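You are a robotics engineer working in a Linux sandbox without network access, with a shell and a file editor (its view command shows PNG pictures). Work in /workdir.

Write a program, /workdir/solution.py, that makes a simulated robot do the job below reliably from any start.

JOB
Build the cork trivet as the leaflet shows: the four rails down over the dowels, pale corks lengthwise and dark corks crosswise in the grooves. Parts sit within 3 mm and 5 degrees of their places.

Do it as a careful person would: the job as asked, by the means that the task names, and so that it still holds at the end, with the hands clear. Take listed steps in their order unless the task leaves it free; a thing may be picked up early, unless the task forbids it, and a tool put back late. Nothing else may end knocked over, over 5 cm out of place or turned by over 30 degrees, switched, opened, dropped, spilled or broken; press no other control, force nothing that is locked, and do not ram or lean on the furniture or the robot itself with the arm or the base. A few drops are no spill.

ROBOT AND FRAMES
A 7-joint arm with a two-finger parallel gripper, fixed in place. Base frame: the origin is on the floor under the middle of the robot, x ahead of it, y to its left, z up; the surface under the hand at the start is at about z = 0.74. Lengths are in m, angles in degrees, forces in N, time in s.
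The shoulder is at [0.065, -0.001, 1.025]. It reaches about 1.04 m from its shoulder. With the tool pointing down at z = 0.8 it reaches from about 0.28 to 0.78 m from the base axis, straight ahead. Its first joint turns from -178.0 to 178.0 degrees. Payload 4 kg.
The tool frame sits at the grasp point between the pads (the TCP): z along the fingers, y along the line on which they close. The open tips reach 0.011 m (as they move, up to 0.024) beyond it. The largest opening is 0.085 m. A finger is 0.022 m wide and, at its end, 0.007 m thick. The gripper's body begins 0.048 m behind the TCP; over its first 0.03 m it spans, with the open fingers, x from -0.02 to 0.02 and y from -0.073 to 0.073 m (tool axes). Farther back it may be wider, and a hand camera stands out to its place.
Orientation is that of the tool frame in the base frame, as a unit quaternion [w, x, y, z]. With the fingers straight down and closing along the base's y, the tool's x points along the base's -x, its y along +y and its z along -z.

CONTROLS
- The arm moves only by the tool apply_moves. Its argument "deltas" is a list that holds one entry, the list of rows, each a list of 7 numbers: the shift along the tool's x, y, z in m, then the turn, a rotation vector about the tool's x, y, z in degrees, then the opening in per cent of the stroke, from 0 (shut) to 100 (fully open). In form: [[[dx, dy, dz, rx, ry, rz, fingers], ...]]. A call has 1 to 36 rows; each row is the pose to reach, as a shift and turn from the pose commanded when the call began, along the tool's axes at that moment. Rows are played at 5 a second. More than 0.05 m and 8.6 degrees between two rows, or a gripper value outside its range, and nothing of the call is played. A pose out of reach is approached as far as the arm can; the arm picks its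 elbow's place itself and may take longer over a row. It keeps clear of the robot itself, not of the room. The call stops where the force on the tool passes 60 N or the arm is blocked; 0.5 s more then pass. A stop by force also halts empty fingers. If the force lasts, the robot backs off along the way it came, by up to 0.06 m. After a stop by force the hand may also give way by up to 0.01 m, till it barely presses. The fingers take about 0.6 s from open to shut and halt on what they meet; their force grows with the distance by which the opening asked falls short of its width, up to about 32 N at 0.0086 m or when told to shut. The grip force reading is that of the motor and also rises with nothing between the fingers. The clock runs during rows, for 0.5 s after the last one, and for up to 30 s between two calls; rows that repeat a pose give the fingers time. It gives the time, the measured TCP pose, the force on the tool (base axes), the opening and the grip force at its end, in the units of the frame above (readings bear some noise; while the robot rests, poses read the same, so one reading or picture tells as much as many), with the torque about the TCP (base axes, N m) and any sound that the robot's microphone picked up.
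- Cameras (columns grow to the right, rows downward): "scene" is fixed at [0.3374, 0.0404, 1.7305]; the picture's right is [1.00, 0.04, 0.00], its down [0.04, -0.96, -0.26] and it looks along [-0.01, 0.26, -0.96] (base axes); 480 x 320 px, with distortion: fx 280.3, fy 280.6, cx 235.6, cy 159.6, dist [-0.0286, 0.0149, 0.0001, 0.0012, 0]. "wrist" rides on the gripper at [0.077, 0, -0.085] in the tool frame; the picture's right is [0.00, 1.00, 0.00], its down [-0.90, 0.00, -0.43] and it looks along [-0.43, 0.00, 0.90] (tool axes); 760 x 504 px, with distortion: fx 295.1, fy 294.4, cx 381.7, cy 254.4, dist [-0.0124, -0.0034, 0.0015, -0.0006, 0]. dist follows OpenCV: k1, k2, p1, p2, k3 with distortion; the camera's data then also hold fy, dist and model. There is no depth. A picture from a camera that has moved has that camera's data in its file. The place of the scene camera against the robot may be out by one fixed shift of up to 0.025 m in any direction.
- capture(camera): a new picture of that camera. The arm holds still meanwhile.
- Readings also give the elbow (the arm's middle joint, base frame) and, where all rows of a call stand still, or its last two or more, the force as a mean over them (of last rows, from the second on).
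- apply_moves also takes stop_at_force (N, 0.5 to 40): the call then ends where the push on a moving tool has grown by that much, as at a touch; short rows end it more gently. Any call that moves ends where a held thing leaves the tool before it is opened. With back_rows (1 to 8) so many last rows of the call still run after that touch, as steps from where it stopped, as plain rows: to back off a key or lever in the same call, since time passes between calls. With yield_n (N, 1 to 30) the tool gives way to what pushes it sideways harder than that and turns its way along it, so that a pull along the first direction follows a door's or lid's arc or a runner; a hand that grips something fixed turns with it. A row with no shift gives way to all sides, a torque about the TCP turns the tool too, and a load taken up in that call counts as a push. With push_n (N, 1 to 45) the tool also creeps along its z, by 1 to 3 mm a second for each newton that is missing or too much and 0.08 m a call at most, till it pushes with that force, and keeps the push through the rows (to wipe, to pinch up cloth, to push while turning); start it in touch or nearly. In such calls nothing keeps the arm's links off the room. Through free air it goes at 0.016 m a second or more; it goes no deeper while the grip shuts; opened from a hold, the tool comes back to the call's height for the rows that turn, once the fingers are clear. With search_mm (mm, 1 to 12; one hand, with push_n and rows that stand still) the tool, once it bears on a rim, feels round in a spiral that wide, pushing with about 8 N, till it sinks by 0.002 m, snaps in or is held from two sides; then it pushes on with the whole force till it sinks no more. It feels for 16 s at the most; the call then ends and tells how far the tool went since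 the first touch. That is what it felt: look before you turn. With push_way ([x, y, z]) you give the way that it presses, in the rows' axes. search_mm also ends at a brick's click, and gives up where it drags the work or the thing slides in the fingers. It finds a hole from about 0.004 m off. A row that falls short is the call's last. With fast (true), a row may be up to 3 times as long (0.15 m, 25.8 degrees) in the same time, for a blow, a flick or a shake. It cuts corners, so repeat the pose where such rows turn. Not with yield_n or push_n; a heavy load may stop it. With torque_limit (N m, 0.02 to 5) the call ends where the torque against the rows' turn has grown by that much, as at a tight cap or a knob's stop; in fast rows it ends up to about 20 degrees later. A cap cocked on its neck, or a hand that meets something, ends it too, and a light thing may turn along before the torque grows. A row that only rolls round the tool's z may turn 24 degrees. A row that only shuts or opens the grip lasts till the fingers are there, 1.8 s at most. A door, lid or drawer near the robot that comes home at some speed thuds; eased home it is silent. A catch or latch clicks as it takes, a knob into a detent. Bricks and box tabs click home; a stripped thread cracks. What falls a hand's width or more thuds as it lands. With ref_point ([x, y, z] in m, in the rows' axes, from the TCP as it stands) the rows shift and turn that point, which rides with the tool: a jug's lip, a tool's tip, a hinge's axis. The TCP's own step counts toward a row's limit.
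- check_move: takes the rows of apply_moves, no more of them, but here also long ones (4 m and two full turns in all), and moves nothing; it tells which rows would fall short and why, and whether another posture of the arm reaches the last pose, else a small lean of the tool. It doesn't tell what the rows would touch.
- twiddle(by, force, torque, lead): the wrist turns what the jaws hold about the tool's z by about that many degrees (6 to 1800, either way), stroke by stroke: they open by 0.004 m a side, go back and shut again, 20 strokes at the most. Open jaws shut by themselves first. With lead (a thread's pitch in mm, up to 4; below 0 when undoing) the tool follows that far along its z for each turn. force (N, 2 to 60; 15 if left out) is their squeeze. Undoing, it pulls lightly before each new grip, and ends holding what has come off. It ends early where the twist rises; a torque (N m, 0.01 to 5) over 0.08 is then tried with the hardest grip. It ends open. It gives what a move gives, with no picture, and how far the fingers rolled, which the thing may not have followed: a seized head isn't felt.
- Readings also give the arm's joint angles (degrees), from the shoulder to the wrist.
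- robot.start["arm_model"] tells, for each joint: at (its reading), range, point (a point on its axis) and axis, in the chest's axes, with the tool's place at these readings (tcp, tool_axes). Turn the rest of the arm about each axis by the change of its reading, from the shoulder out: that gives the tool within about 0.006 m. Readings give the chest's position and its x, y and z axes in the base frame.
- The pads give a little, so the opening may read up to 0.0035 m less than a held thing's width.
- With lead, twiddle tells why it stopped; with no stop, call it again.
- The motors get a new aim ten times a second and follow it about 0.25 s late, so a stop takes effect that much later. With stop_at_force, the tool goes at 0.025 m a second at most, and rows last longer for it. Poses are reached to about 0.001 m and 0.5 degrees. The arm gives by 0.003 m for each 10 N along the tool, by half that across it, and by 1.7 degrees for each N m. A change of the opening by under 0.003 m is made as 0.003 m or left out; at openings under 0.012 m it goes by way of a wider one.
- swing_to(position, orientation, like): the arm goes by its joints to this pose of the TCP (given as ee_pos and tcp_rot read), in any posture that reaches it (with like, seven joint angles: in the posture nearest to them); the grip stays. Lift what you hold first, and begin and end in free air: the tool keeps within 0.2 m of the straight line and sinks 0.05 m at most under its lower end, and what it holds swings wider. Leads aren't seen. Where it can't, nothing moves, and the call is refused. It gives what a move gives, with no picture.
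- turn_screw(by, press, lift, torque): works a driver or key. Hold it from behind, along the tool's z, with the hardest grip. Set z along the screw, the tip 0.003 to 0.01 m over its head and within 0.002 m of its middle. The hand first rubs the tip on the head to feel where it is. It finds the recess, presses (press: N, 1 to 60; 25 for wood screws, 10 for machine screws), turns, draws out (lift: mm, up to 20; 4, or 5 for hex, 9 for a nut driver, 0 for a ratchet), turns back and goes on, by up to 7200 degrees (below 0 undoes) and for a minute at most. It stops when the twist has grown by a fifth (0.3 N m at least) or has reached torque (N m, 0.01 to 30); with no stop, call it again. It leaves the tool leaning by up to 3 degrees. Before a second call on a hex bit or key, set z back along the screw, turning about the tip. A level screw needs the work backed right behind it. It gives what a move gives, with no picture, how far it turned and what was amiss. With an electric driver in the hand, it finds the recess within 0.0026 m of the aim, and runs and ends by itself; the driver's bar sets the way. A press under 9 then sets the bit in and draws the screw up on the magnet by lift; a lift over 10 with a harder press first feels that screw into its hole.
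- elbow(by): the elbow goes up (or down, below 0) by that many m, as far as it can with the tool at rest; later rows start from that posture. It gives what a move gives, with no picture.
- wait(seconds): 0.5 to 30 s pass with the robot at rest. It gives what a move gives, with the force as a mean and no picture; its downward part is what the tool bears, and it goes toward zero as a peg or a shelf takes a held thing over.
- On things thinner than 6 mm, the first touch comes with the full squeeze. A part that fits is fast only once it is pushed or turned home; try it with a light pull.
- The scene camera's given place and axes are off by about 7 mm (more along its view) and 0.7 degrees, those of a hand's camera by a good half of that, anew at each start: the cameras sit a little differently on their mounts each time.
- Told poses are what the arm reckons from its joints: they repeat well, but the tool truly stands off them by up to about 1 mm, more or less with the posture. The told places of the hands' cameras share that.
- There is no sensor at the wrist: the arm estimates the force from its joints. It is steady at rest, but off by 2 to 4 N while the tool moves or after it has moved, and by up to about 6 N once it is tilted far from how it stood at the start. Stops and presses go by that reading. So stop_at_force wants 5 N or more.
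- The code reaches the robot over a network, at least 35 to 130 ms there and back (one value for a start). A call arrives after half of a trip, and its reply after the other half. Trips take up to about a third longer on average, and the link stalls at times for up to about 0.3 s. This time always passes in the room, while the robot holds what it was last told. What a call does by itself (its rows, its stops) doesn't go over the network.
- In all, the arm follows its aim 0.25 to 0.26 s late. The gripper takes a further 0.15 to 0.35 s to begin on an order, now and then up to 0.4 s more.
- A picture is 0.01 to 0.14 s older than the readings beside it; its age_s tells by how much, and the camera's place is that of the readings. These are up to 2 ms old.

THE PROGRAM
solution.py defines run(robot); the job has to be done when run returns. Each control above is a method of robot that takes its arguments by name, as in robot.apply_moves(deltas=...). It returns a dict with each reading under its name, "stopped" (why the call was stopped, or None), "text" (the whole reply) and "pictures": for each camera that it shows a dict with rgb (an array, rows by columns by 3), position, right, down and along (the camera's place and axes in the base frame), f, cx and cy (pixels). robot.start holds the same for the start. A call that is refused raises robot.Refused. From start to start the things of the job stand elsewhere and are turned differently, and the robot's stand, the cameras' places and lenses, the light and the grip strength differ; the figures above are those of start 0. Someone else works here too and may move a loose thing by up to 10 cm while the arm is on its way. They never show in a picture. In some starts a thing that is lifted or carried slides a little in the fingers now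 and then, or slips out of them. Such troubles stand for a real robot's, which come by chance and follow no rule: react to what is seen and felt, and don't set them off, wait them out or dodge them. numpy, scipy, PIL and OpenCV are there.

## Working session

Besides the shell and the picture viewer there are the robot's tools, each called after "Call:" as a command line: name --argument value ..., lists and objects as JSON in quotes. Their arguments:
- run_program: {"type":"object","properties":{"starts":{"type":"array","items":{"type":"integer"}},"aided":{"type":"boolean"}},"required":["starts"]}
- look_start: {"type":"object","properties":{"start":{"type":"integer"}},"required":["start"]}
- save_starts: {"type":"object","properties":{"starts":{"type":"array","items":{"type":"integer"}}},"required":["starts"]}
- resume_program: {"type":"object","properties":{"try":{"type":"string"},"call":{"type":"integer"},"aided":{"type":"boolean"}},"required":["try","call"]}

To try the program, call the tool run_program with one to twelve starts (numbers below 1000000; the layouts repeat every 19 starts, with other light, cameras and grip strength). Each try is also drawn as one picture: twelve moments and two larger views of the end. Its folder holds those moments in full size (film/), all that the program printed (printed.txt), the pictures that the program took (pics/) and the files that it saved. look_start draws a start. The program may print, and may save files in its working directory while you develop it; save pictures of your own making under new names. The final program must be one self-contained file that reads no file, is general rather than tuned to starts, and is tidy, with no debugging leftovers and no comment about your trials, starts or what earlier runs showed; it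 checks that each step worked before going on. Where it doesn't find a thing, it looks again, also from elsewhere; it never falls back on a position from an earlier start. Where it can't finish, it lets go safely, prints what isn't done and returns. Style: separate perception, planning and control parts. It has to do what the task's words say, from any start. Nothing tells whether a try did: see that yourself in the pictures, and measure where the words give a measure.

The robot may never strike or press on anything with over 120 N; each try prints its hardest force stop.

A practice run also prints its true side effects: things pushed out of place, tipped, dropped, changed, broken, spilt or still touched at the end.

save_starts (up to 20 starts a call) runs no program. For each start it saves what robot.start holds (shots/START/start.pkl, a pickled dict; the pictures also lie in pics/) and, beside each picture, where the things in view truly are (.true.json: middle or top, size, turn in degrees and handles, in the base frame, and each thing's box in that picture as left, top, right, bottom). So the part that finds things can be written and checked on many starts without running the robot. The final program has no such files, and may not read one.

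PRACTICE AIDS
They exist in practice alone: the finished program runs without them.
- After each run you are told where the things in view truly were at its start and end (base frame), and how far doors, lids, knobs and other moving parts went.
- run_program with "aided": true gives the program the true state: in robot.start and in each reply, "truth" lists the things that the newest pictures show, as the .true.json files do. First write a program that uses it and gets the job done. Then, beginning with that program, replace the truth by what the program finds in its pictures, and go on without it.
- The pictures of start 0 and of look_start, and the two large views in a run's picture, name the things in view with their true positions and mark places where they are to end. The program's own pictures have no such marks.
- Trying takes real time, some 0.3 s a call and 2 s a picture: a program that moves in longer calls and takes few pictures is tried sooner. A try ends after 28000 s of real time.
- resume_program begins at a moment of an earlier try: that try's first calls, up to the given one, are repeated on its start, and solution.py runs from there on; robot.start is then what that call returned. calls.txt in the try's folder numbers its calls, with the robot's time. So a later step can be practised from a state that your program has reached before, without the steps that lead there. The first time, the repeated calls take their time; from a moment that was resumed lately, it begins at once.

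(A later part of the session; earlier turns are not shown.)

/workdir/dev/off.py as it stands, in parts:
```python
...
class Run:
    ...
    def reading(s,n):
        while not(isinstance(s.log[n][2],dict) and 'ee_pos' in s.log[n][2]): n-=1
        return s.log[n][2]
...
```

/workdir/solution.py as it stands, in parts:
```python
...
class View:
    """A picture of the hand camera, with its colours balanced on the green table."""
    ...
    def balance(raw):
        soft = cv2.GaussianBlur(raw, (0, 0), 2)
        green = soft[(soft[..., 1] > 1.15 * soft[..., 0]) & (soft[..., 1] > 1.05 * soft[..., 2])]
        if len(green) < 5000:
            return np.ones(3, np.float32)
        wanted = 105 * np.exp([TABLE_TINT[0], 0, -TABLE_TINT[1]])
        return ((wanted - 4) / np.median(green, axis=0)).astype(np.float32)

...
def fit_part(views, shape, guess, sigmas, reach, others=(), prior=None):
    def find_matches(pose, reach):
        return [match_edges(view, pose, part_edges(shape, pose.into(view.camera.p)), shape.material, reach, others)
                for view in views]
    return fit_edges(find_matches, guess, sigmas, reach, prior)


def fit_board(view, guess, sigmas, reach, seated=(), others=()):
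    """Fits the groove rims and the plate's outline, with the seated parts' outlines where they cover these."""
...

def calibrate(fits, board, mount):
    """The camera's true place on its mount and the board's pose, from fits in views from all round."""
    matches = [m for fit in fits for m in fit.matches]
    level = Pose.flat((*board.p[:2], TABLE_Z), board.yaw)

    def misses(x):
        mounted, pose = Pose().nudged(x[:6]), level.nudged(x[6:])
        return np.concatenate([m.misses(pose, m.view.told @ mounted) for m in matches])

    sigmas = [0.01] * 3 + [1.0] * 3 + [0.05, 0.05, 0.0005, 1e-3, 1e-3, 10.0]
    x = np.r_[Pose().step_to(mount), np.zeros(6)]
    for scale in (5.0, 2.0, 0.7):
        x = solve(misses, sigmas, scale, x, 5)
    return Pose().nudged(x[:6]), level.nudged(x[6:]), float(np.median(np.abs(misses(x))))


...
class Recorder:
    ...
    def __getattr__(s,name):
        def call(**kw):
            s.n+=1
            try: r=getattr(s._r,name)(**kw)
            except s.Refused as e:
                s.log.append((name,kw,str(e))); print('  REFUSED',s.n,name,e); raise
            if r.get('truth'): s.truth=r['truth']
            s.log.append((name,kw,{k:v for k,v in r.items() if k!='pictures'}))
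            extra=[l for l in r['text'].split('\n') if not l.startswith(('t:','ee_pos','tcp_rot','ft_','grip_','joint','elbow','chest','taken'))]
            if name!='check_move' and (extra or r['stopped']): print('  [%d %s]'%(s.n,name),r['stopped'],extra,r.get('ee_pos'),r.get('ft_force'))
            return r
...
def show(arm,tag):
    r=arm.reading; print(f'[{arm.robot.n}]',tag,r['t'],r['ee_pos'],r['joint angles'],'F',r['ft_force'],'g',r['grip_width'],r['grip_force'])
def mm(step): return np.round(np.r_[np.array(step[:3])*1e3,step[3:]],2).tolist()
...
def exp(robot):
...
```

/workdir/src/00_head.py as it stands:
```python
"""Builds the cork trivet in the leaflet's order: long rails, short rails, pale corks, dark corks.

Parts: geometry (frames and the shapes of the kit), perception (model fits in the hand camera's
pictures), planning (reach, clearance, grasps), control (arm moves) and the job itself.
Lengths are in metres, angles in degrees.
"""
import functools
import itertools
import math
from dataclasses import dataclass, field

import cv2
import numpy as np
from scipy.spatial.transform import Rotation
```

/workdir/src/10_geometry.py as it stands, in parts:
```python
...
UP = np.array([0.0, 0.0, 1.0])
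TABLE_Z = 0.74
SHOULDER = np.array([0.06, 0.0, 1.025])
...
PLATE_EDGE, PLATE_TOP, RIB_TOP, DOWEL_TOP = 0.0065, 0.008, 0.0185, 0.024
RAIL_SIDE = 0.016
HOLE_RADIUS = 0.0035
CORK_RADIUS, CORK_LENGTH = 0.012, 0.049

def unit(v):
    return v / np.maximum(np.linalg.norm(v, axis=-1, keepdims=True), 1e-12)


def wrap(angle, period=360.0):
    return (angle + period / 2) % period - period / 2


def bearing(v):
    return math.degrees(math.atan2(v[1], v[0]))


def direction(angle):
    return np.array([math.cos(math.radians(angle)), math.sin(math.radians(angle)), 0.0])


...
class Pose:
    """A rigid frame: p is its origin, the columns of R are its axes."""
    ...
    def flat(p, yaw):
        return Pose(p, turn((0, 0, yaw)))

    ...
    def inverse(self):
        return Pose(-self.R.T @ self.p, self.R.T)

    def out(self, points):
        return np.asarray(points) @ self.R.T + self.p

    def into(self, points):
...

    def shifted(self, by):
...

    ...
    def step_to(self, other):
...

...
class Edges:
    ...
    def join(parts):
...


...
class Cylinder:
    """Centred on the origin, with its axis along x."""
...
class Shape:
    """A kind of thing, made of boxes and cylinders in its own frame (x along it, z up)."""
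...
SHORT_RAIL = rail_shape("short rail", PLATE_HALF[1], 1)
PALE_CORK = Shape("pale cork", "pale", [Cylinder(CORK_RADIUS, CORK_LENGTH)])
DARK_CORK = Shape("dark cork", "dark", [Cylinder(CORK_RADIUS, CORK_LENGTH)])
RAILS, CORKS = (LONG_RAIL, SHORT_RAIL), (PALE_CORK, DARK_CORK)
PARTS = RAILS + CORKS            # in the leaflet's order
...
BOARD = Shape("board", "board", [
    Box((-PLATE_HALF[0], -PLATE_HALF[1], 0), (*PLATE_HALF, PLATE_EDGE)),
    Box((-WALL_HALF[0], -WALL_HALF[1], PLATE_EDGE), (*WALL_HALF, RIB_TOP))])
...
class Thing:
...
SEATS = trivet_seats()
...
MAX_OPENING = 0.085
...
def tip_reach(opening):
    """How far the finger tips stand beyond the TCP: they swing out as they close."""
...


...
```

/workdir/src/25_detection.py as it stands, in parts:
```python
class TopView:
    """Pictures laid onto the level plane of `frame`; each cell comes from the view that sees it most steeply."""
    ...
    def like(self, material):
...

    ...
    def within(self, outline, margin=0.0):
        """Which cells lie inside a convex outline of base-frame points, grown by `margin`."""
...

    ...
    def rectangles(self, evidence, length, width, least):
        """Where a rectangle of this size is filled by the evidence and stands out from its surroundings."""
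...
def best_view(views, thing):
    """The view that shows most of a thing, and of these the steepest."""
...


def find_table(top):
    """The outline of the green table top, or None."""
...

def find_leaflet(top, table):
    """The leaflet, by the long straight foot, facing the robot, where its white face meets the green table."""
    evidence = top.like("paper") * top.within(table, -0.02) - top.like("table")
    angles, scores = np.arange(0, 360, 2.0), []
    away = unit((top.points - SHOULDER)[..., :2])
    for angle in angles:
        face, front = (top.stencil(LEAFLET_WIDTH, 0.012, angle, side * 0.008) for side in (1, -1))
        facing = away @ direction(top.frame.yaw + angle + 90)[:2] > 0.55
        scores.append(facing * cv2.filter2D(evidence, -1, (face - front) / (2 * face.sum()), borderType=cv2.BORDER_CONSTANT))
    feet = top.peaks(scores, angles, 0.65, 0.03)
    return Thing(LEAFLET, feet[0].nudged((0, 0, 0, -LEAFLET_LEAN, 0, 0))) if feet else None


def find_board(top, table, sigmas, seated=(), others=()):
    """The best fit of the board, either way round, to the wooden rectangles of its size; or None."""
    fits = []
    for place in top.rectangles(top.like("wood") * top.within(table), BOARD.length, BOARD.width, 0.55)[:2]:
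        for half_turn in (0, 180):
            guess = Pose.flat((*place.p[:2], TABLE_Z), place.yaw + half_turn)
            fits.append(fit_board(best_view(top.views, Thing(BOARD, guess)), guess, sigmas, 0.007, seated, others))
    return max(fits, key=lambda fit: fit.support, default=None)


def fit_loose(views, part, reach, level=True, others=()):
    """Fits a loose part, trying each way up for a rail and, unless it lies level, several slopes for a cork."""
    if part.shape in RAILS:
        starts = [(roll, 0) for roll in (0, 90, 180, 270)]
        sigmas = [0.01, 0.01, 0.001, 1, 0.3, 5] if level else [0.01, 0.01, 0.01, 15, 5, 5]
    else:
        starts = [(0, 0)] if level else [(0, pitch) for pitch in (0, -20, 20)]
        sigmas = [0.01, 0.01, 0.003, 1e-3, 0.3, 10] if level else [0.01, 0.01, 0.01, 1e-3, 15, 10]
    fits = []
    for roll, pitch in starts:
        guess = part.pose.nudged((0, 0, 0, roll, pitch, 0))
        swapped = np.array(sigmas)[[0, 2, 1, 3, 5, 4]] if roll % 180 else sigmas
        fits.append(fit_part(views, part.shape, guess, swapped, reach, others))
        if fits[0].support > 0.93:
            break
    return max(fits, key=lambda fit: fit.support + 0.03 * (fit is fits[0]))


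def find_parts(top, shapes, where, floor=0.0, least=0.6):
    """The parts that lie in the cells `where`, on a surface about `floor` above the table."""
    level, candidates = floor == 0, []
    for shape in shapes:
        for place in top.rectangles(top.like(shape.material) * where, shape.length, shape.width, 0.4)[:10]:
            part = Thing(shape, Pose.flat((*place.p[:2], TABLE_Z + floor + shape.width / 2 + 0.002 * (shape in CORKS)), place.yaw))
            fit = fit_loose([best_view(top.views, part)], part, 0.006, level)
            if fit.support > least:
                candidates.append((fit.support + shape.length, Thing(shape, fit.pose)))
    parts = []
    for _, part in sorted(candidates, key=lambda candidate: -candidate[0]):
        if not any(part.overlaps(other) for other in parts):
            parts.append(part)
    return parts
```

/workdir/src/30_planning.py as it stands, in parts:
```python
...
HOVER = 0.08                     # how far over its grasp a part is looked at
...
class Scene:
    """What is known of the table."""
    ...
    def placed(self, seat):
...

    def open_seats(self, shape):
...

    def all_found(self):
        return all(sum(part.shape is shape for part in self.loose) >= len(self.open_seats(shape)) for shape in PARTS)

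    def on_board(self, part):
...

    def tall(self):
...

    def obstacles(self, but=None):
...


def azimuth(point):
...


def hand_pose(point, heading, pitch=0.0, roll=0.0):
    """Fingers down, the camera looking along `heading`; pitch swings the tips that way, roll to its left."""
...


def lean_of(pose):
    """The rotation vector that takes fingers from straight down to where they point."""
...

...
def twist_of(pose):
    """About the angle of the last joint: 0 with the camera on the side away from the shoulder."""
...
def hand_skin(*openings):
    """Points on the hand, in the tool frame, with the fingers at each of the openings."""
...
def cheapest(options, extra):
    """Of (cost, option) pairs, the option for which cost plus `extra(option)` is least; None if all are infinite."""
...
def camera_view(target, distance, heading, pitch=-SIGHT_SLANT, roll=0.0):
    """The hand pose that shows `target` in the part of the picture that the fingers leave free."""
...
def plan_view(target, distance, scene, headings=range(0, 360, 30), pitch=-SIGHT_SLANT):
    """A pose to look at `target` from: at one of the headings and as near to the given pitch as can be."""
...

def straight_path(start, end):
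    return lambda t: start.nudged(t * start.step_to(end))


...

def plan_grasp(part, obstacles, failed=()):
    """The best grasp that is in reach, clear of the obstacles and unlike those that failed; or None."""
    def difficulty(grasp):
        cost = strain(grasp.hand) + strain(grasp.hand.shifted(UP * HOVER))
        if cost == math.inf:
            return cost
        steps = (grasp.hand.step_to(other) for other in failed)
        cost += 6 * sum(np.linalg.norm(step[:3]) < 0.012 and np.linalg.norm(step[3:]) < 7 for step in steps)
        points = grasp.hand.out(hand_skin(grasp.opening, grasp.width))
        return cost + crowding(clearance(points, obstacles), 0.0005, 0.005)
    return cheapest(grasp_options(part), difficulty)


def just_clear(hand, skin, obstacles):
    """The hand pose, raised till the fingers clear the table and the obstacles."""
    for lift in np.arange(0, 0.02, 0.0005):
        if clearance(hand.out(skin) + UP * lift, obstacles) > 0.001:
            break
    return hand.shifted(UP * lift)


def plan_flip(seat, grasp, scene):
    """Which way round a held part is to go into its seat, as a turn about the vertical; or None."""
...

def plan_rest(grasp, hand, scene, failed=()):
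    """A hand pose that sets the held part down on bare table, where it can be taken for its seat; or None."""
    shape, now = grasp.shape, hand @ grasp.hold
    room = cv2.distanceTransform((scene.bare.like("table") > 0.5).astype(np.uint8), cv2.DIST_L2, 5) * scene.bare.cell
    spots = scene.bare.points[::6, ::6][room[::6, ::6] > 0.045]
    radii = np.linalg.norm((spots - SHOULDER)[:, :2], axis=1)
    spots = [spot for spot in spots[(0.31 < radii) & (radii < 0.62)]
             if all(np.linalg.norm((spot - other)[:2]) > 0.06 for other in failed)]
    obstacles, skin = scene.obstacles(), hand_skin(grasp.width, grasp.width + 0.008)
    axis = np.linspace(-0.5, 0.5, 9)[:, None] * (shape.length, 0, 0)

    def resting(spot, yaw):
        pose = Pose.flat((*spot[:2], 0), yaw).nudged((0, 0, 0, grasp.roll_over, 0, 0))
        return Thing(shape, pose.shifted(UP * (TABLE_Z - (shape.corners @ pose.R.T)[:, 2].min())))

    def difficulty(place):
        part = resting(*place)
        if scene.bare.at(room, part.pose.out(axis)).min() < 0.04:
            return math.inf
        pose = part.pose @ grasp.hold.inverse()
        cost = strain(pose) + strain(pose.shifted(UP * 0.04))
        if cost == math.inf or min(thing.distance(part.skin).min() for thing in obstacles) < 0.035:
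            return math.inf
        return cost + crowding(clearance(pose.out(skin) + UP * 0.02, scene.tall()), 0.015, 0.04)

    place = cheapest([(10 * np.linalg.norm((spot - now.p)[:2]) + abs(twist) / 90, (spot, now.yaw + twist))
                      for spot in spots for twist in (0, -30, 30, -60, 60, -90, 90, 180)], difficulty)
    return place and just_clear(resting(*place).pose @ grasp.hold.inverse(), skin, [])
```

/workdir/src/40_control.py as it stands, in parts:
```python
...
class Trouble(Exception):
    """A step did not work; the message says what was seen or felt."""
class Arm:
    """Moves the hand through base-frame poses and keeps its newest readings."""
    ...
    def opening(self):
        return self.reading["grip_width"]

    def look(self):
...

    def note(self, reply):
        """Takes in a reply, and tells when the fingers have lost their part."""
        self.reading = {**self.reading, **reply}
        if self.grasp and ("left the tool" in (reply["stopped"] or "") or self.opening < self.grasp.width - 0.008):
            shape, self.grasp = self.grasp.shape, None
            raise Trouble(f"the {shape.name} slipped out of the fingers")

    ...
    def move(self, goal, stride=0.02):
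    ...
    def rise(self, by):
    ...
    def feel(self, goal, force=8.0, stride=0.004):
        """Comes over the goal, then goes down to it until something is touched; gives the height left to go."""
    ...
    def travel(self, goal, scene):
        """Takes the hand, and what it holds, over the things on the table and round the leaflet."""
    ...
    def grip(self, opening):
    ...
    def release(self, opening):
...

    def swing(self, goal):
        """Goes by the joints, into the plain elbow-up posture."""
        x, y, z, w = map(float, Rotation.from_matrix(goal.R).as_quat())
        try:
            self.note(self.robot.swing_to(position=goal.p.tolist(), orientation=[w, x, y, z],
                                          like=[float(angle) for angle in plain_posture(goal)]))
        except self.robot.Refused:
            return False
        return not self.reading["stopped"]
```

View /workdir/start0/pics/000_scene.png

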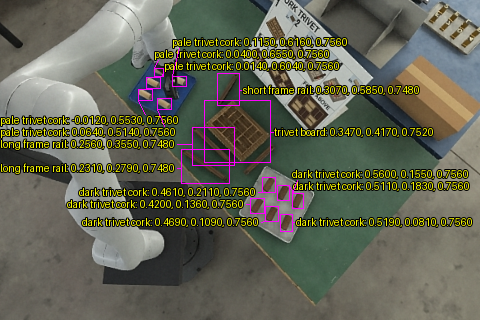

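View /workdir/start0/pics/000_wrist.png

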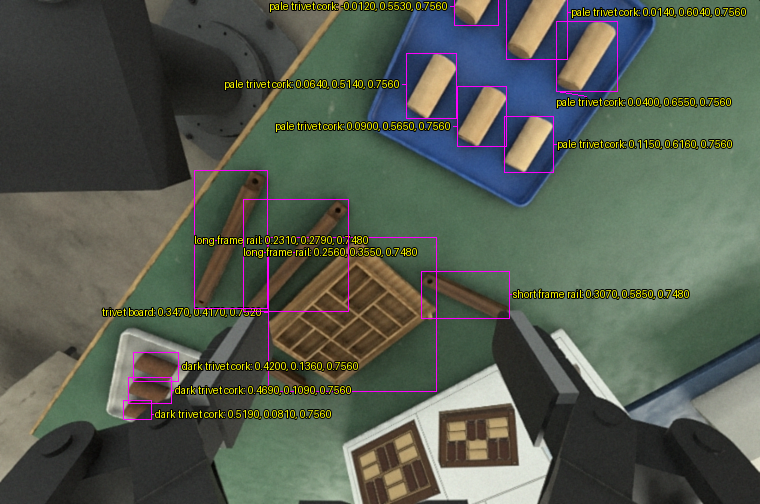

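```bash
cd /workdir && python3 - <<'E'
import re
def sub(f,a,b,n=1):
    s=open(f).read(); assert a in s,(f,a); open(f,'w').write(s.replace(a,b,n))
sub('src/10_geometry.py','''PALE_CORK = Shape("pale cork", "pale", [Cylinder(CORK_RADIUS, CORK_LENGTH)])
DARK_CORK = Shape("dark cork", "dark", [Cylinder(CORK_RADIUS, CORK_LENGTH)])''','''PALE_CORK = Shape("pale cork", "pale", [Cylinder(CORK_RADIUS, CORK_LENGTH - 2 * CORK_CHAMFER)])
DARK_CORK = Shape("dark cork", "dark", [Cylinder(CORK_RADIUS, CORK_LENGTH - 2 * CORK_CHAMFER)])''')
sub('src/10_geometry.py','CORK_RADIUS, CORK_LENGTH = 0.012, 0.049','CORK_RADIUS, CORK_LENGTH, CORK_CHAMFER = 0.012, 0.049, 0.0004')
sub('src/25_detection.py','''def find_board(top, table, sigmas, seated=(), others=()):
    """The best fit of the board, either way round, to the wooden rectangles of its size; or None."""
    fits = []
    for place in top.rectangles(top.like("wood") * top.within(table), BOARD.length, BOARD.width, 0.55)[:2]:
        for half_turn in (0, 180):
            guess = Pose.flat((*place.p[:2], TABLE_Z), place.yaw + half_turn)
            fits.append(fit_board(best_view(top.views, Thing(BOARD, guess)), guess, sigmas, 0.007, seated, others))
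    return max(fits, key=lambda fit: fit.support, default=None)
''','''def board_places(top, table):
    """Where wooden rectangles of the board's size lie on the table, best first."""
    places = top.rectangles(top.like("wood") * top.within(table), BOARD.length, BOARD.width, 0.5)
    return [Pose.flat((*place.p[:2], TABLE_Z), place.yaw) for place in places[:3]]


def find_board(view, near, table, sigmas, seated=(), others=()):
    """The board's best fit round about a pose, or None. A bare board is tried both ways round."""
    fits = []
    for place in board_places(TopView([view], near.shifted(UP * RIB_TOP), (0.28, 0.28), 0.002, others), table):
        for half_turn in (0, 180)[:1 if seated else 2]:
            guess = Pose.flat(place.p, near.yaw + wrap(place.yaw - near.yaw, 180) + half_turn)
            fits.append(fit_board(view, guess, sigmas, 0.007, seated, others))
    return max(fits, key=lambda fit: fit.support, default=None)
''')
sub('src/30_planning.py','''def straight_path(start, end):''','''def plan_sweep(number):
    """Poses, high over everything, that show all that is in reach; each sweep has viewpoints of its own."""
    first, radius = ((105, 0.48), (90, 0.56), (97, 0.4))[number % 3]
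    targets = [(angle, SHOULDER + radius * direction(angle)) for angle in range(first, -106, -30)]
    return [camera_view((*target[:2], TABLE_Z), 0.46, angle + 270) for angle, target in targets]


def straight_path(start, end):''')
sub('src/40_control.py','''    def swing(self, goal):''','''    def raise_elbow(self):
        if abs(self.reading["joint angles"][2]) > 20:
            with contextlib.suppress(self.robot.Refused):
                self.note(self.robot.elbow(by=0.2))

    def swing(self, goal):''')
sub('src/00_head.py','import functools','import contextlib\nimport functools')
E
cat > src/50_job.py <<'E'


# ======================================================================================
# The job
# ======================================================================================

MAX_TROUBLES = 16
BOARD_ROUGHLY = [0.01, 0.01, 0.01, 1, 1, 3]            # sigmas, before the camera is calibrated
BOARD_ON_TABLE = [0.01, 0.01, 0.0005, 0.1, 0.1, 3]


class Job:
    def __init__(self, robot):
        self.arm, self.scene = Arm(robot), Scene()
        self.sweeps, self.calibrated, self.stale = 0, False, True
        self.failed_grasps, self.failed_rests = [], []

    def run(self):
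        troubles = 0
        while (self.stale or len(self.scene.seated) < len(SEATS)) and troubles < MAX_TROUBLES:
            try:
                self.step()
            except Trouble as trouble:
                print(f"Trouble: {trouble}.")
                troubles, self.stale = troubles + 1, True
        self.finish()

    def step(self):
        grasp = self.arm.grasp
        if grasp and grasp.final and grasp.shape is self.scene.next_shape() and not self.stale:
            self.assemble()
        elif grasp:
            self.set_down()
        elif self.stale:
            self.take_stock()
        else:
            self.pick()

    def finish(self):
        with contextlib.suppress(Trouble):
            if self.arm.grasp:
                self.arm.feel(self.arm.pose.shifted(UP * (TABLE_Z - self.arm.pose.p[2])))
                self.arm.release(self.arm.grasp.width + 0.012)
            self.arm.rise(max(0.0, TABLE_Z + 0.14 - self.arm.pose.p[2]))
        left = [f"{len(seats)} x {shape.name}" for shape in PARTS if (seats := self.scene.open_seats(shape))]
        print(f"Not done: {', '.join(left)}." if left else
              "Not done: the last check." if self.stale else "The trivet is built.")

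    # ---- Looking

    def sweep(self):
        arm, poses = self.arm, plan_sweep(self.sweeps)
        if azimuth(arm.pose.p) < 0:
            poses.reverse()
        self.sweeps += 1
        arm.order = MAX_OPENING
        if self.scene.table is None:
            arm.rise(max(0.0, poses[0].p[2] - arm.pose.p[2]))
            arm.swing(poses[0])
        views = []
        for pose in poses:
            arm.travel(pose, self.scene)
            views.append(arm.look())
        if arm.gains is None:
            arm.gains = View.balance(np.concatenate([view.picture["rgb"] for view in views]).astype(np.float32))
        return views

    def take_stock(self):
        """Finds the table, the leaflet, the board and all parts anew."""
        arm, scene = self.arm, self.scene
        views = self.sweep()
        top = TopView([arm.amended(view) for view in views], Pose((0.3, 0, TABLE_Z)), (0.8, 1.1), 0.004)
        table = find_table(top)
        if table is None:
            raise Trouble("the table is not in sight")
        scene.table, scene.leaflet = table, find_leaflet(top, table) or scene.leaflet
        places = board_places(TopView(top.views, top.frame.shifted(UP * RIB_TOP), (0.7, 0.95), 0.004, scene.tall()), table)
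        if not places:
            raise Trouble("the board is not in sight")
        yaw = scene.board.yaw if scene.board else 0.0
        scene.board = Pose.flat(places[0].p, yaw + wrap(places[0].yaw - yaw, 180))
        if not self.calibrated:
            self.calibrate()
        views = [arm.amended(view) for view in views]
        scene.bare = TopView(views, top.frame, (0.7, 0.95), 0.004, scene.tall())
        top = TopView(views, top.frame.shifted(UP * 0.014), (0.7, 0.95), 0.0025, scene.tall())
        scene.loose = find_parts(top, PARTS, top.within(table, 0.02) & ~top.within(scene.board.out(BOARD.corners)), least=0.5)
        self.inspect()
        self.stale = False

    def calibrate(self):
        """Finds how the camera sits on the hand, by looking at the board from all round."""
        arm, scene = self.arm, self.scene
        fits, heading = [], azimuth(scene.board.p) + 180
        for twist, pitch, distance, aside in ((100, -20, 0.27, 0), (60, 5, 0.19, 0.06), (20, -25, 0.17, -0.06),
                                              (-20, 0, 0.2, 0.06), (-60, 5, 0.19, -0.06), (-100, -25, 0.19, 0)):
            target = scene.board.p + aside * direction(heading + twist + 90)
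            pose = plan_view(target, distance, scene, [heading + twist], pitch)
            if pose:
                arm.travel(pose, scene)
                fit = find_board(arm.look(), scene.board, scene.table, BOARD_ROUGHLY)
                if fit and fit.support > 0.55:
                    fits.append(fit)
                    scene.board = Pose.flat((*fit.pose.p[:2], TABLE_Z), fit.pose.yaw)
        if len(fits) < 4:
            raise Trouble("the board was not seen well enough to calibrate the camera")
        mount, board, misses = calibrate(fits, scene.board, arm.mount)
        if misses > 0.6:
            raise Trouble("the views of the board do not agree")
        arm.mount, scene.board, self.calibrated = mount, board, True

    def sight_board(self, view, held=()):
        """Measures the board where it was last seen; False if it is not there."""
        fit = fit_board(view, self.scene.board, BOARD_ON_TABLE, 0.003, self.scene.seated, held)
        if fit.support > 0.55:
            self.scene.board = Pose.flat((*fit.pose.p[:2], TABLE_Z), fit.pose.yaw)
        return fit.support > 0.55

    def view_board(self, headings=(90, 270)):
        """A picture from right over the board, which is sought round about if it has been moved."""
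        arm, scene = self.arm, self.scene
        for _ in range(3):
            pose = plan_view(scene.board.p, 0.22, scene, [scene.board.yaw + heading for heading in headings])
            pose = pose or plan_view(scene.board.p, 0.22, scene)
            if pose is None:
                break
            arm.travel(pose, scene)
            view = arm.look()
            if self.sight_board(view, arm.held()):
                return view
            fit = find_board(view, scene.board, scene.table, BOARD_ON_TABLE, scene.seated, arm.held())
            if fit is None or fit.support < 0.45:
                break
            scene.board = Pose.flat((*fit.pose.p[:2], TABLE_Z), fit.pose.yaw)
        raise Trouble("the board is not where it was seen")

    def inspect(self):
        self.arm.order = MAX_OPENING
        view = self.view_board()
        self.arm.raise_elbow()
        for seat in self.scene.seated:
            others = [self.scene.placed(other) for other in self.scene.seated if other is not seat]
            fit_part([view], seat.shape, self.scene.placed(seat).pose, [0.003, 0.003, 0.001, 0.1, 0.5, 3], 0.003, others)

    def sight_part(self, part):
        """Measures a loose part from where the hand is, and from the side too unless it plainly lies level."""
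        arm, scene = self.arm, self.scene
        others = [thing for thing in scene.obstacles(but=part) if thing.shape in PARTS]
        views = [arm.look()]
        fit = fit_loose(views, part, 0.006, True, others)
        if fit.support < 0.75 or scene.on_board(part):
            heading = bearing(-arm.pose.R[:, 0])
            pose = plan_view(part.pose.p, 0.2, scene, [heading + 70, heading - 70], 5)
            if pose:
                arm.travel(pose, scene)
                views.append(arm.look())
            fit = fit_loose(views, part, 0.008, False, others)
        if fit.support < 0.5:
            raise Trouble(f"the {part.shape.name} is not where it was seen")
        part.pose = fit.pose

    def sight_hold(self, view):
        """Measures how the part lies in the fingers; False if it cannot be made out."""
        grasp = self.arm.grasp
        fit = fit_held(view, grasp.shape, view.tool @ grasp.hold)
        if fit.support > 0.5:
            grasp.hold = view.tool.inverse() @ fit.pose
        return fit.support > 0.5

    # ---- Handling

    def pick(self):
        """Takes up the next part, after a close look at it."""
        arm, scene = self.arm, self.scene
        part = choose_part(scene, self.failed_grasps)
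        if part is None:
            raise Trouble(f"no {scene.next_shape().name} is in sight and in reach")
        for looks in range(4):
            grasp = plan_grasp(part, scene.obstacles(but=part), self.failed_grasps)
            if grasp is None:
                raise Trouble(f"there is no way to take the {part.shape.name}")
            arm.order = grasp.opening
            arm.travel(grasp.hand.shifted(UP * HOVER), scene) if not looks else None
            if looks and is_near(grasp.hand, aimed):
                break
            aimed = grasp.hand
            if looks:
                arm.travel(grasp.hand.shifted(UP * HOVER), scene)
            self.sight_part(part)
        self.failed_grasps.append(grasp.hand)
        arm.travel(grasp.hand.shifted(UP * 0.03), scene)
        if arm.feel(grasp.hand) > 0.003:
            arm.rise(0.04)
            raise Trouble(f"the fingers met something on the way to the {part.shape.name}")
        if abs(arm.grip(0.0) - grasp.width) > 0.004:
            arm.release(grasp.opening)
            arm.rise(0.04)
            raise Trouble(f"the fingers did not close on the {part.shape.name}")
        self.failed_grasps.pop()
        scene.loose.remove(part)
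        arm.grasp = grasp
        arm.rise(0.03)

    def set_down(self):
        """Lays the held part on bare table."""
        arm, scene, grasp = self.arm, self.scene, self.arm.grasp
        self.sight_hold(arm.look())
        hand = plan_rest(grasp, arm.pose, scene, self.failed_rests)
        if hand is None:
            raise Trouble(f"there is no room to set the {grasp.shape.name} down")
        self.failed_rests.append((hand @ grasp.hold).p)
        arm.travel(hand.shifted(UP * 0.04), scene)
        if arm.feel(hand) > 0.005:
            arm.rise(0.04)
            raise Trouble("something lies where the part was to be set down")
        self.failed_rests.pop()
        lying = arm.pose @ grasp.hold
        arm.release(grasp.width + 0.008)
        arm.rise(0.04)
        scene.loose.append(Thing(grasp.shape, Pose.flat((*lying.p[:2], TABLE_Z + grasp.shape.width / 2), lying.yaw)))

    def assemble(self):
        """Puts the held part into a seat, presses it home and checks the board."""
        arm, scene = self.arm, self.scene
        seat = max(scene.open_seats(arm.grasp.shape), key=lambda seat: np.linalg.norm(scene.placed(seat).pose.p - arm.pose.p))
        for _ in range(4):
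            if self.insert(seat):
                break
        else:
            raise Trouble(f"the {seat.shape.name} does not go into its seat")
        arm.release(arm.grasp.width + (0.008 if seat.shape in RAILS else 0.006))
        arm.rise(0.025)
        self.press_home(seat)
        scene.seated.append(seat)
        self.inspect()

    def insert(self, seat):
        """Lowers the held part as far into its seat as the fingers can follow; False if it did not go in."""
        arm, scene, grasp = self.arm, self.scene, self.arm.grasp
        flip = plan_flip(seat, grasp, scene)
        if flip is None:
            raise Trouble(f"the seat of the {seat.shape.name} is out of reach")

        def hand_at(height, outward=0.0):
            shift = UP * height + outward * unit(scene.board.R @ (seat.pose.p * (1, 1, 0)))
            return (scene.placed(seat).pose @ Pose.flat((0, 0, 0), flip) @ grasp.hold.inverse()).shifted(shift)

        arm.travel(hand_at(0.028, 0.022 * (seat.shape in RAILS)), scene)
        view = arm.look()
        if not self.sight_hold(view) and seat.shape in RAILS:
            raise Trouble(f"the {seat.shape.name} cannot be made out in the fingers")
        if not self.sight_board(view, arm.held()):
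            self.view_board()
            return False
        if seat.shape in RAILS:
            arm.move(hand_at(0.026))
        goal = just_clear(hand_at(0.0), hand_skin(grasp.width, grasp.width + 0.007), scene.obstacles())
        went_in = arm.feel(goal) < 0.002
        if went_in and seat.shape in RAILS:
            view = arm.look()
            fit = fit_held(view, grasp.shape, view.tool @ grasp.hold)
            went_in = self.sight_board(view, arm.held()) and on_dowels(fit.pose, scene.placed(seat))
        if not went_in:
            arm.rise(0.025)
        return went_in

    def press_home(self, seat):
        """Presses on the part with shut fingers, harder if it is tight, till its top is felt at the right height."""
        arm = self.arm
        arm.grip(0.0)
        level = hand_pose(self.scene.placed(seat).pose.p + UP * (seat.shape.width / 2 + tip_reach(0.0)), bearing(-arm.pose.R[:, 0]))
        for force in (10.0, 25.0):
            depth = 0.003 + 0.0004 * force
            height = arm.feel(level.shifted(-UP * depth), force) - depth
            arm.rise(0.012)
            if not 0.002 < height < 0.007:
                break
        if abs(height) > 0.002:
            raise Trouble(f"the {seat.shape.name} is not felt in its seat")


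def run(robot):
    Job(robot).run()
E
python3 - <<'E'
def sub(f,a,b,n=1):
    s=open(f).read(); assert a in s,(f,a); open(f,'w').write(s.replace(a,b,n))
import os; os.chdir('/workdir')
sub('src/40_control.py','''    def note(self, reply):''','''    def amended(self, view):
        """An earlier view, with what is known of the camera by now."""
        return View(view.picture, view.tool, view.opening, self.mount, self.gains)

    def held(self):
        return [Thing(self.grasp.shape, self.pose @ self.grasp.hold)] if self.grasp else []

    def note(self, reply):''')
sub('src/30_planning.py','''    def all_found(self):''','''    def next_shape(self):
        return next((shape for shape in PARTS if self.open_seats(shape)), None)

    def all_found(self):''')
sub('src/30_planning.py','''        cost += 6 * sum(np.linalg.norm(step[:3]) < 0.012 and np.linalg.norm(step[3:]) < 7 for step in steps)
''','''        cost += 6 * sum(is_near(grasp.hand, other) for other in failed)
''')
sub('src/30_planning.py','''        steps = (grasp.hand.step_to(other) for other in failed)
''','')
sub('src/30_planning.py','''def plan_grasp(part, obstacles, failed=()):''','''def is_near(pose, other):
    step = pose.step_to(other)
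    return np.linalg.norm(step[:3]) < 0.012 and np.linalg.norm(step[3:]) < 8


def plan_grasp(part, obstacles, failed=()):''')
sub('src/30_planning.py','''def just_clear(''','''def choose_part(scene, failed):
    """The part to take next: first what lies astray on the board, then the handiest of the kind that is due."""
    def difficulty(part):
        if plan_grasp(part, scene.obstacles(but=part), failed) is None:
            return math.inf
        return sum(np.linalg.norm((hand.p - part.pose.p)[:2]) < 0.03 for hand in failed)

    parts = [part for part in scene.loose if scene.on_board(part)]
    parts = parts or [part for part in scene.loose if part.shape is scene.next_shape()]
    return cheapest([(np.linalg.norm(part.pose.p - scene.board.p), part) for part in parts], difficulty)


def just_clear(''')
sub('src/25_detection.py','''def find_parts(''','''def fit_held(view, shape, expected):
    """Fits a part in the fingers, which leave it free to slide and tilt only in the plane of the pads."""
    sigmas = [0.01, 0.0007, 0.003, 0.3, 3, 0.4] if shape in RAILS else [0.0005, 0.003, 0.003, 1e-3, 0.5, 0.5]
    fit = fit_part([view], shape, expected, sigmas, 0.003)
    if fit.support < 0.7:
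        fit = max(fit, fit_part([view], shape, expected, 2 * np.array(sigmas), 0.012), key=lambda fit: fit.support)
    return fit


def on_dowels(pose, seat):
    """Whether a rail at this pose has the dowels of its seat in both its holes."""
    shape = seat.shape
    under = (shape.tab_side - 1) * RAIL_SIDE / 4
    holes = seat.pose.into(pose.out([(end * shape.hole_x, 0, under) for end in (-1, 1)]))
    beside = np.hypot(np.abs(holes[:, 0]) - shape.hole_x, holes[:, 1])
    return beside.max() < 0.002 and holes[:, 2].max() < RAIL_SIDE / 2 - 0.0015


def find_parts(''')
E
cat > dev/hooks.py <<'E'


# ---- development hooks
import pickle as _pk, time as _time, traceback as _tb
_T=open('trace.txt','w'); _R=[None]; _depth=[0]
def tr(*a): print('%4d'%(_R[0].n if _R[0] else 0),' '*_depth[0],*a,file=_T,flush=True)
def mm(step): return np.round(np.r_[np.array(step[:3])*1e3,step[3:]],2).tolist()
class Recorder:
    def __init__(s, robot):
        s._r=robot; s.start=robot.start; s.Refused=robot.Refused; s.log=[]; s.n=0; s.truth=robot.start.get('truth'); _R[0]=s
        s.log.append(('start',{}, {k:v for k,v in robot.start.items() if k!='pictures'})); s.states={}
    def __getattr__(s,name):
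        def call(**kw):
            s.n+=1
            try: r=getattr(s._r,name)(**kw)
            except s.Refused as e:
                s.log.append((name,kw,str(e))); tr('REFUSED',name,e); raise
            if r.get('truth'): s.truth=r['truth']
            s.log.append((name,kw,{k:v for k,v in r.items() if k!='pictures'}))
            extra=[l for l in r['text'].split('\n') if not l.startswith(('t:','ee_pos','tcp_rot','ft_','grip_','joint','elbow','chest','taken'))]
            if name=='capture':
                j=getattr(s,'job',None)
                if j: s.states[s.n]=snapshot(j)
                tr('capture')
            elif name!='check_move':
                tr(name,len(kw['deltas'][0]) if 'deltas' in kw else '','t=%.0f'%r['t'],r['ee_pos'],'j',np.round(r['joint angles']).astype(int).tolist(),'g',r['grip_width'],'F',r['ft_force'],*([str(r['stopped'])[:60],extra] if r['stopped'] or extra else []))
            return r
        return call
    def save(s): _pk.dump(s.log,open('log.pkl','wb')); _pk.dump(s.states,open('states.pkl','wb'))
def snapshot(j):
    P=lambda p: None if p is None else (p.p,p.R)
    return dict(mount=P(j.arm.mount),gains=j.arm.gains,board=P(j.scene.board),seated=[SEATS.index(x) for x in j.scene.seated],table=j.scene.table,
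                leaflet=P(j.scene.leaflet.pose) if j.scene.leaflet else None,loose=[(x.shape.name,P(x.pose)) for x in j.scene.loose],
                held=(j.arm.grasp.shape.name,P(j.arm.grasp.hold)) if j.arm.grasp else None,stack=[f.name for f in _tb.extract_stack() if f.name in vars(Job)])
def _wrap(owner,name,show=None,quiet=False):
    f=owner[name] if isinstance(owner,dict) else getattr(owner,name)
    def g(*a,**k):
        t=_time.process_time()
        if not show: tr('>',name)
        _depth[0]+=1; _Q[0]+=quiet
        try: r=f(*a,**k)
        except Trouble as e: tr('!!',name,e); raise
        finally: _depth[0]-=1; _Q[0]-=quiet
        if show and not _Q[0]: tr(name,show(r,*a,**k),'(%.2fs)'%(_time.process_time()-t))
        return r
    owner.__setitem__(name,g) if isinstance(owner,dict) else setattr(owner,name,g)
_Q=[0]
def _fit(r,ref): return 'None' if r is None else '%.2f/%.2f %s'%(r.lengthwise,r.crosswise,mm(ref.step_to(r.pose)))
def _thing(t): return '%s %s %.0f up%s'%(t.shape.name,np.round(t.pose.p,4).tolist(),t.pose.yaw,np.round(t.pose.R[2],2).tolist())
for _n in list(vars(Job)):
    if not _n.startswith('_') and _n not in('step','run','sight_board','sight_hold'): _wrap(Job,_n)
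_G=globals()
_wrap(_G,'fit_part',lambda r,v,s,g,*a,**k: s.name+' '+_fit(r,g))
_wrap(_G,'fit_board',lambda r,v,g,*a,**k: _fit(r,g))
_wrap(_G,'find_board',lambda r,v,g,*a,**k: _fit(r,g),True)
_wrap(_G,'fit_loose',lambda r,v,p,*a,**k: p.shape.name+' '+_fit(r,p.pose)+' z %.4f'%r.pose.p[2],True)
_wrap(_G,'find_parts',lambda r,*a,**k: ''.join('\n          '+_thing(t) for t in r),True)
_wrap(_G,'find_leaflet',lambda r,*a,**k: r and _thing(r))
_wrap(_G,'calibrate',lambda r,*a,**k: (mm(Pose().step_to(r[0])),r[1].p.round(4).tolist(),round(r[1].yaw,2),r[2]))
_wrap(_G,'plan_grasp',lambda r,*a,**k: r and (r.hand.p.round(4).tolist(),'lean',lean_of(r.hand).round().tolist(),'tw %.0f'%twist_of(r.hand),r.opening,r.final,r.roll_over))
_wrap(_G,'plan_rest',lambda r,*a,**k: r and (r.p.round(4).tolist(),'lean',lean_of(r).round().tolist(),'tw %.0f'%twist_of(r)))
_wrap(_G,'choose_part',lambda r,*a,**k: r and _thing(r),True)
_wrap(_G,'on_dowels',lambda r,p,s: (r,mm(s.pose.step_to(p))))
_wrap(Arm,'feel',lambda r,*a,**k: 'left %.4f'%r)
def run(robot):
    robot=Recorder(robot)
    try:
        robot.job=Job(robot); exp(robot.job) if 'exp' in _G else robot.job.run()
    finally: robot.save()
E
cat > build.sh <<'E'
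#!/bin/bash
cd /workdir && cat src/*.py "$@" > solution.py && python3 -m py_compile solution.py && wc -l solution.py; rm -rf __pycache__
E
chmod +x build.sh; ./build.sh dev/hooks.py; python3 -m pyflakes solution.py 2>&1 | head
```

```text
1537 solution.py
python3.13: No module named pyflakes
```

Call:
run_program --starts '[0]' --aided true

```text
start 0: the program ran to its end; ended at 218 s after 130 calls; force stops 0; side effects: none; picture: runs/009_start0/film.png
truly, at the start (base frame, m): trivet board middle [0.347, 0.417, 0.752], turned -45.0 degrees; pale trivet cork middle [-0.012, 0.553, 0.756], turned 60.0 degrees; pale trivet cork middle [0.014, 0.604, 0.756], turned 63.0 degrees; pale trivet cork middle [0.04, 0.655, 0.756], turned 66.0 degrees; pale trivet cork middle [0.064, 0.514, 0.756], turned 60.0 degrees; pale trivet cork middle [0.09, 0.565, 0.756], turned 63.0 degrees; pale trivet cork middle [0.115, 0.616, 0.756], turned 66.0 degrees; dark trivet cork middle [0.42, 0.136, 0.756], turned 148.0 degrees; dark trivet cork middle [0.469, 0.109, 0.756], turned 151.0 degrees; dark trivet cork middle [0.519, 0.081, 0.756], turned 154.0 degrees; dark trivet cork middle [0.461, 0.211, 0.756], turned 148.0 degrees; dark trivet cork middle [0.511, 0.183, 0.756], turned 151.0 degrees; dark trivet cork middle [0.56, 0.155, 0.756], turned 154.0 degrees; long frame rail middle [0.231, 0.279, 0.748], turned -33.0 degrees; long frame rail middle [0.256, 0.355, 0.748], turned -42.0 degrees; short frame rail middle [0.307, 0.585, 0.748], turned 62.0 degrees
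truly, at the end (base frame, m): trivet board middle [0.347, 0.417, 0.752], turned -45.0 degrees; pale trivet cork middle [-0.012, 0.553, 0.756], turned 60.0 degrees; pale trivet cork middle [0.014, 0.604, 0.756], turned 63.0 degrees; pale trivet cork middle [0.039, 0.655, 0.756], turned 66.0 degrees; pale trivet cork middle [0.064, 0.515, 0.756], turned 60.0 degrees; pale trivet cork middle [0.09, 0.565, 0.756], turned 63.0 degrees; pale trivet cork middle [0.115, 0.616, 0.756], turned 66.0 degrees; dark trivet cork middle [0.42, 0.136, 0.756], turned 148.0 degrees; dark trivet cork middle [0.469, 0.109, 0.756], turned 151.0 degrees; dark trivet cork middle [0.519, 0.081, 0.756], turned 154.0 degrees; dark trivet cork middle [0.461, 0.211, 0.756], turned 148.0 degrees; dark trivet cork middle [0.511, 0.183, 0.756], turned 151.0 degrees; dark trivet cork middle [0.56, 0.155, 0.756], turned 154.0 degrees; long frame rail middle [0.393, 0.464, 0.756], turned -45.0 degrees; long frame rail middle [0.635, 0.005, 0.748], turned -157.0 degrees; short frame rail middle [0.307, 0.585, 0.748], turned 62.0 degrees
Trouble: the long rail slipped out of the fingers.
Trouble: something lies where the part was to be set down.
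Trouble: there is no room to set the long rail down.
Trouble: there is no room to set the long rail down.
Trouble: there is no room to set the long rail down.
Trouble: there is no room to set the long rail down.
Trouble: there is no room to set the long rail down.
Trouble: there is no room to set the long rail down.
Trouble: there is no room to set the long rail down.
Trouble: there is no room to set the long rail down.
Trouble: there is no room to set the long rail down.
Trouble: there is no room to set the long rail down.
Trouble: there is no room to set the long rail down.
Trouble: there is no room to set the long rail down.
Trouble: there is no room to set the long rail down.
Trouble: there is no room to set the long rail down.
Not done: 1 x long rail, 2 x short rail, 6 x pale cork, 6 x dark cork.
```

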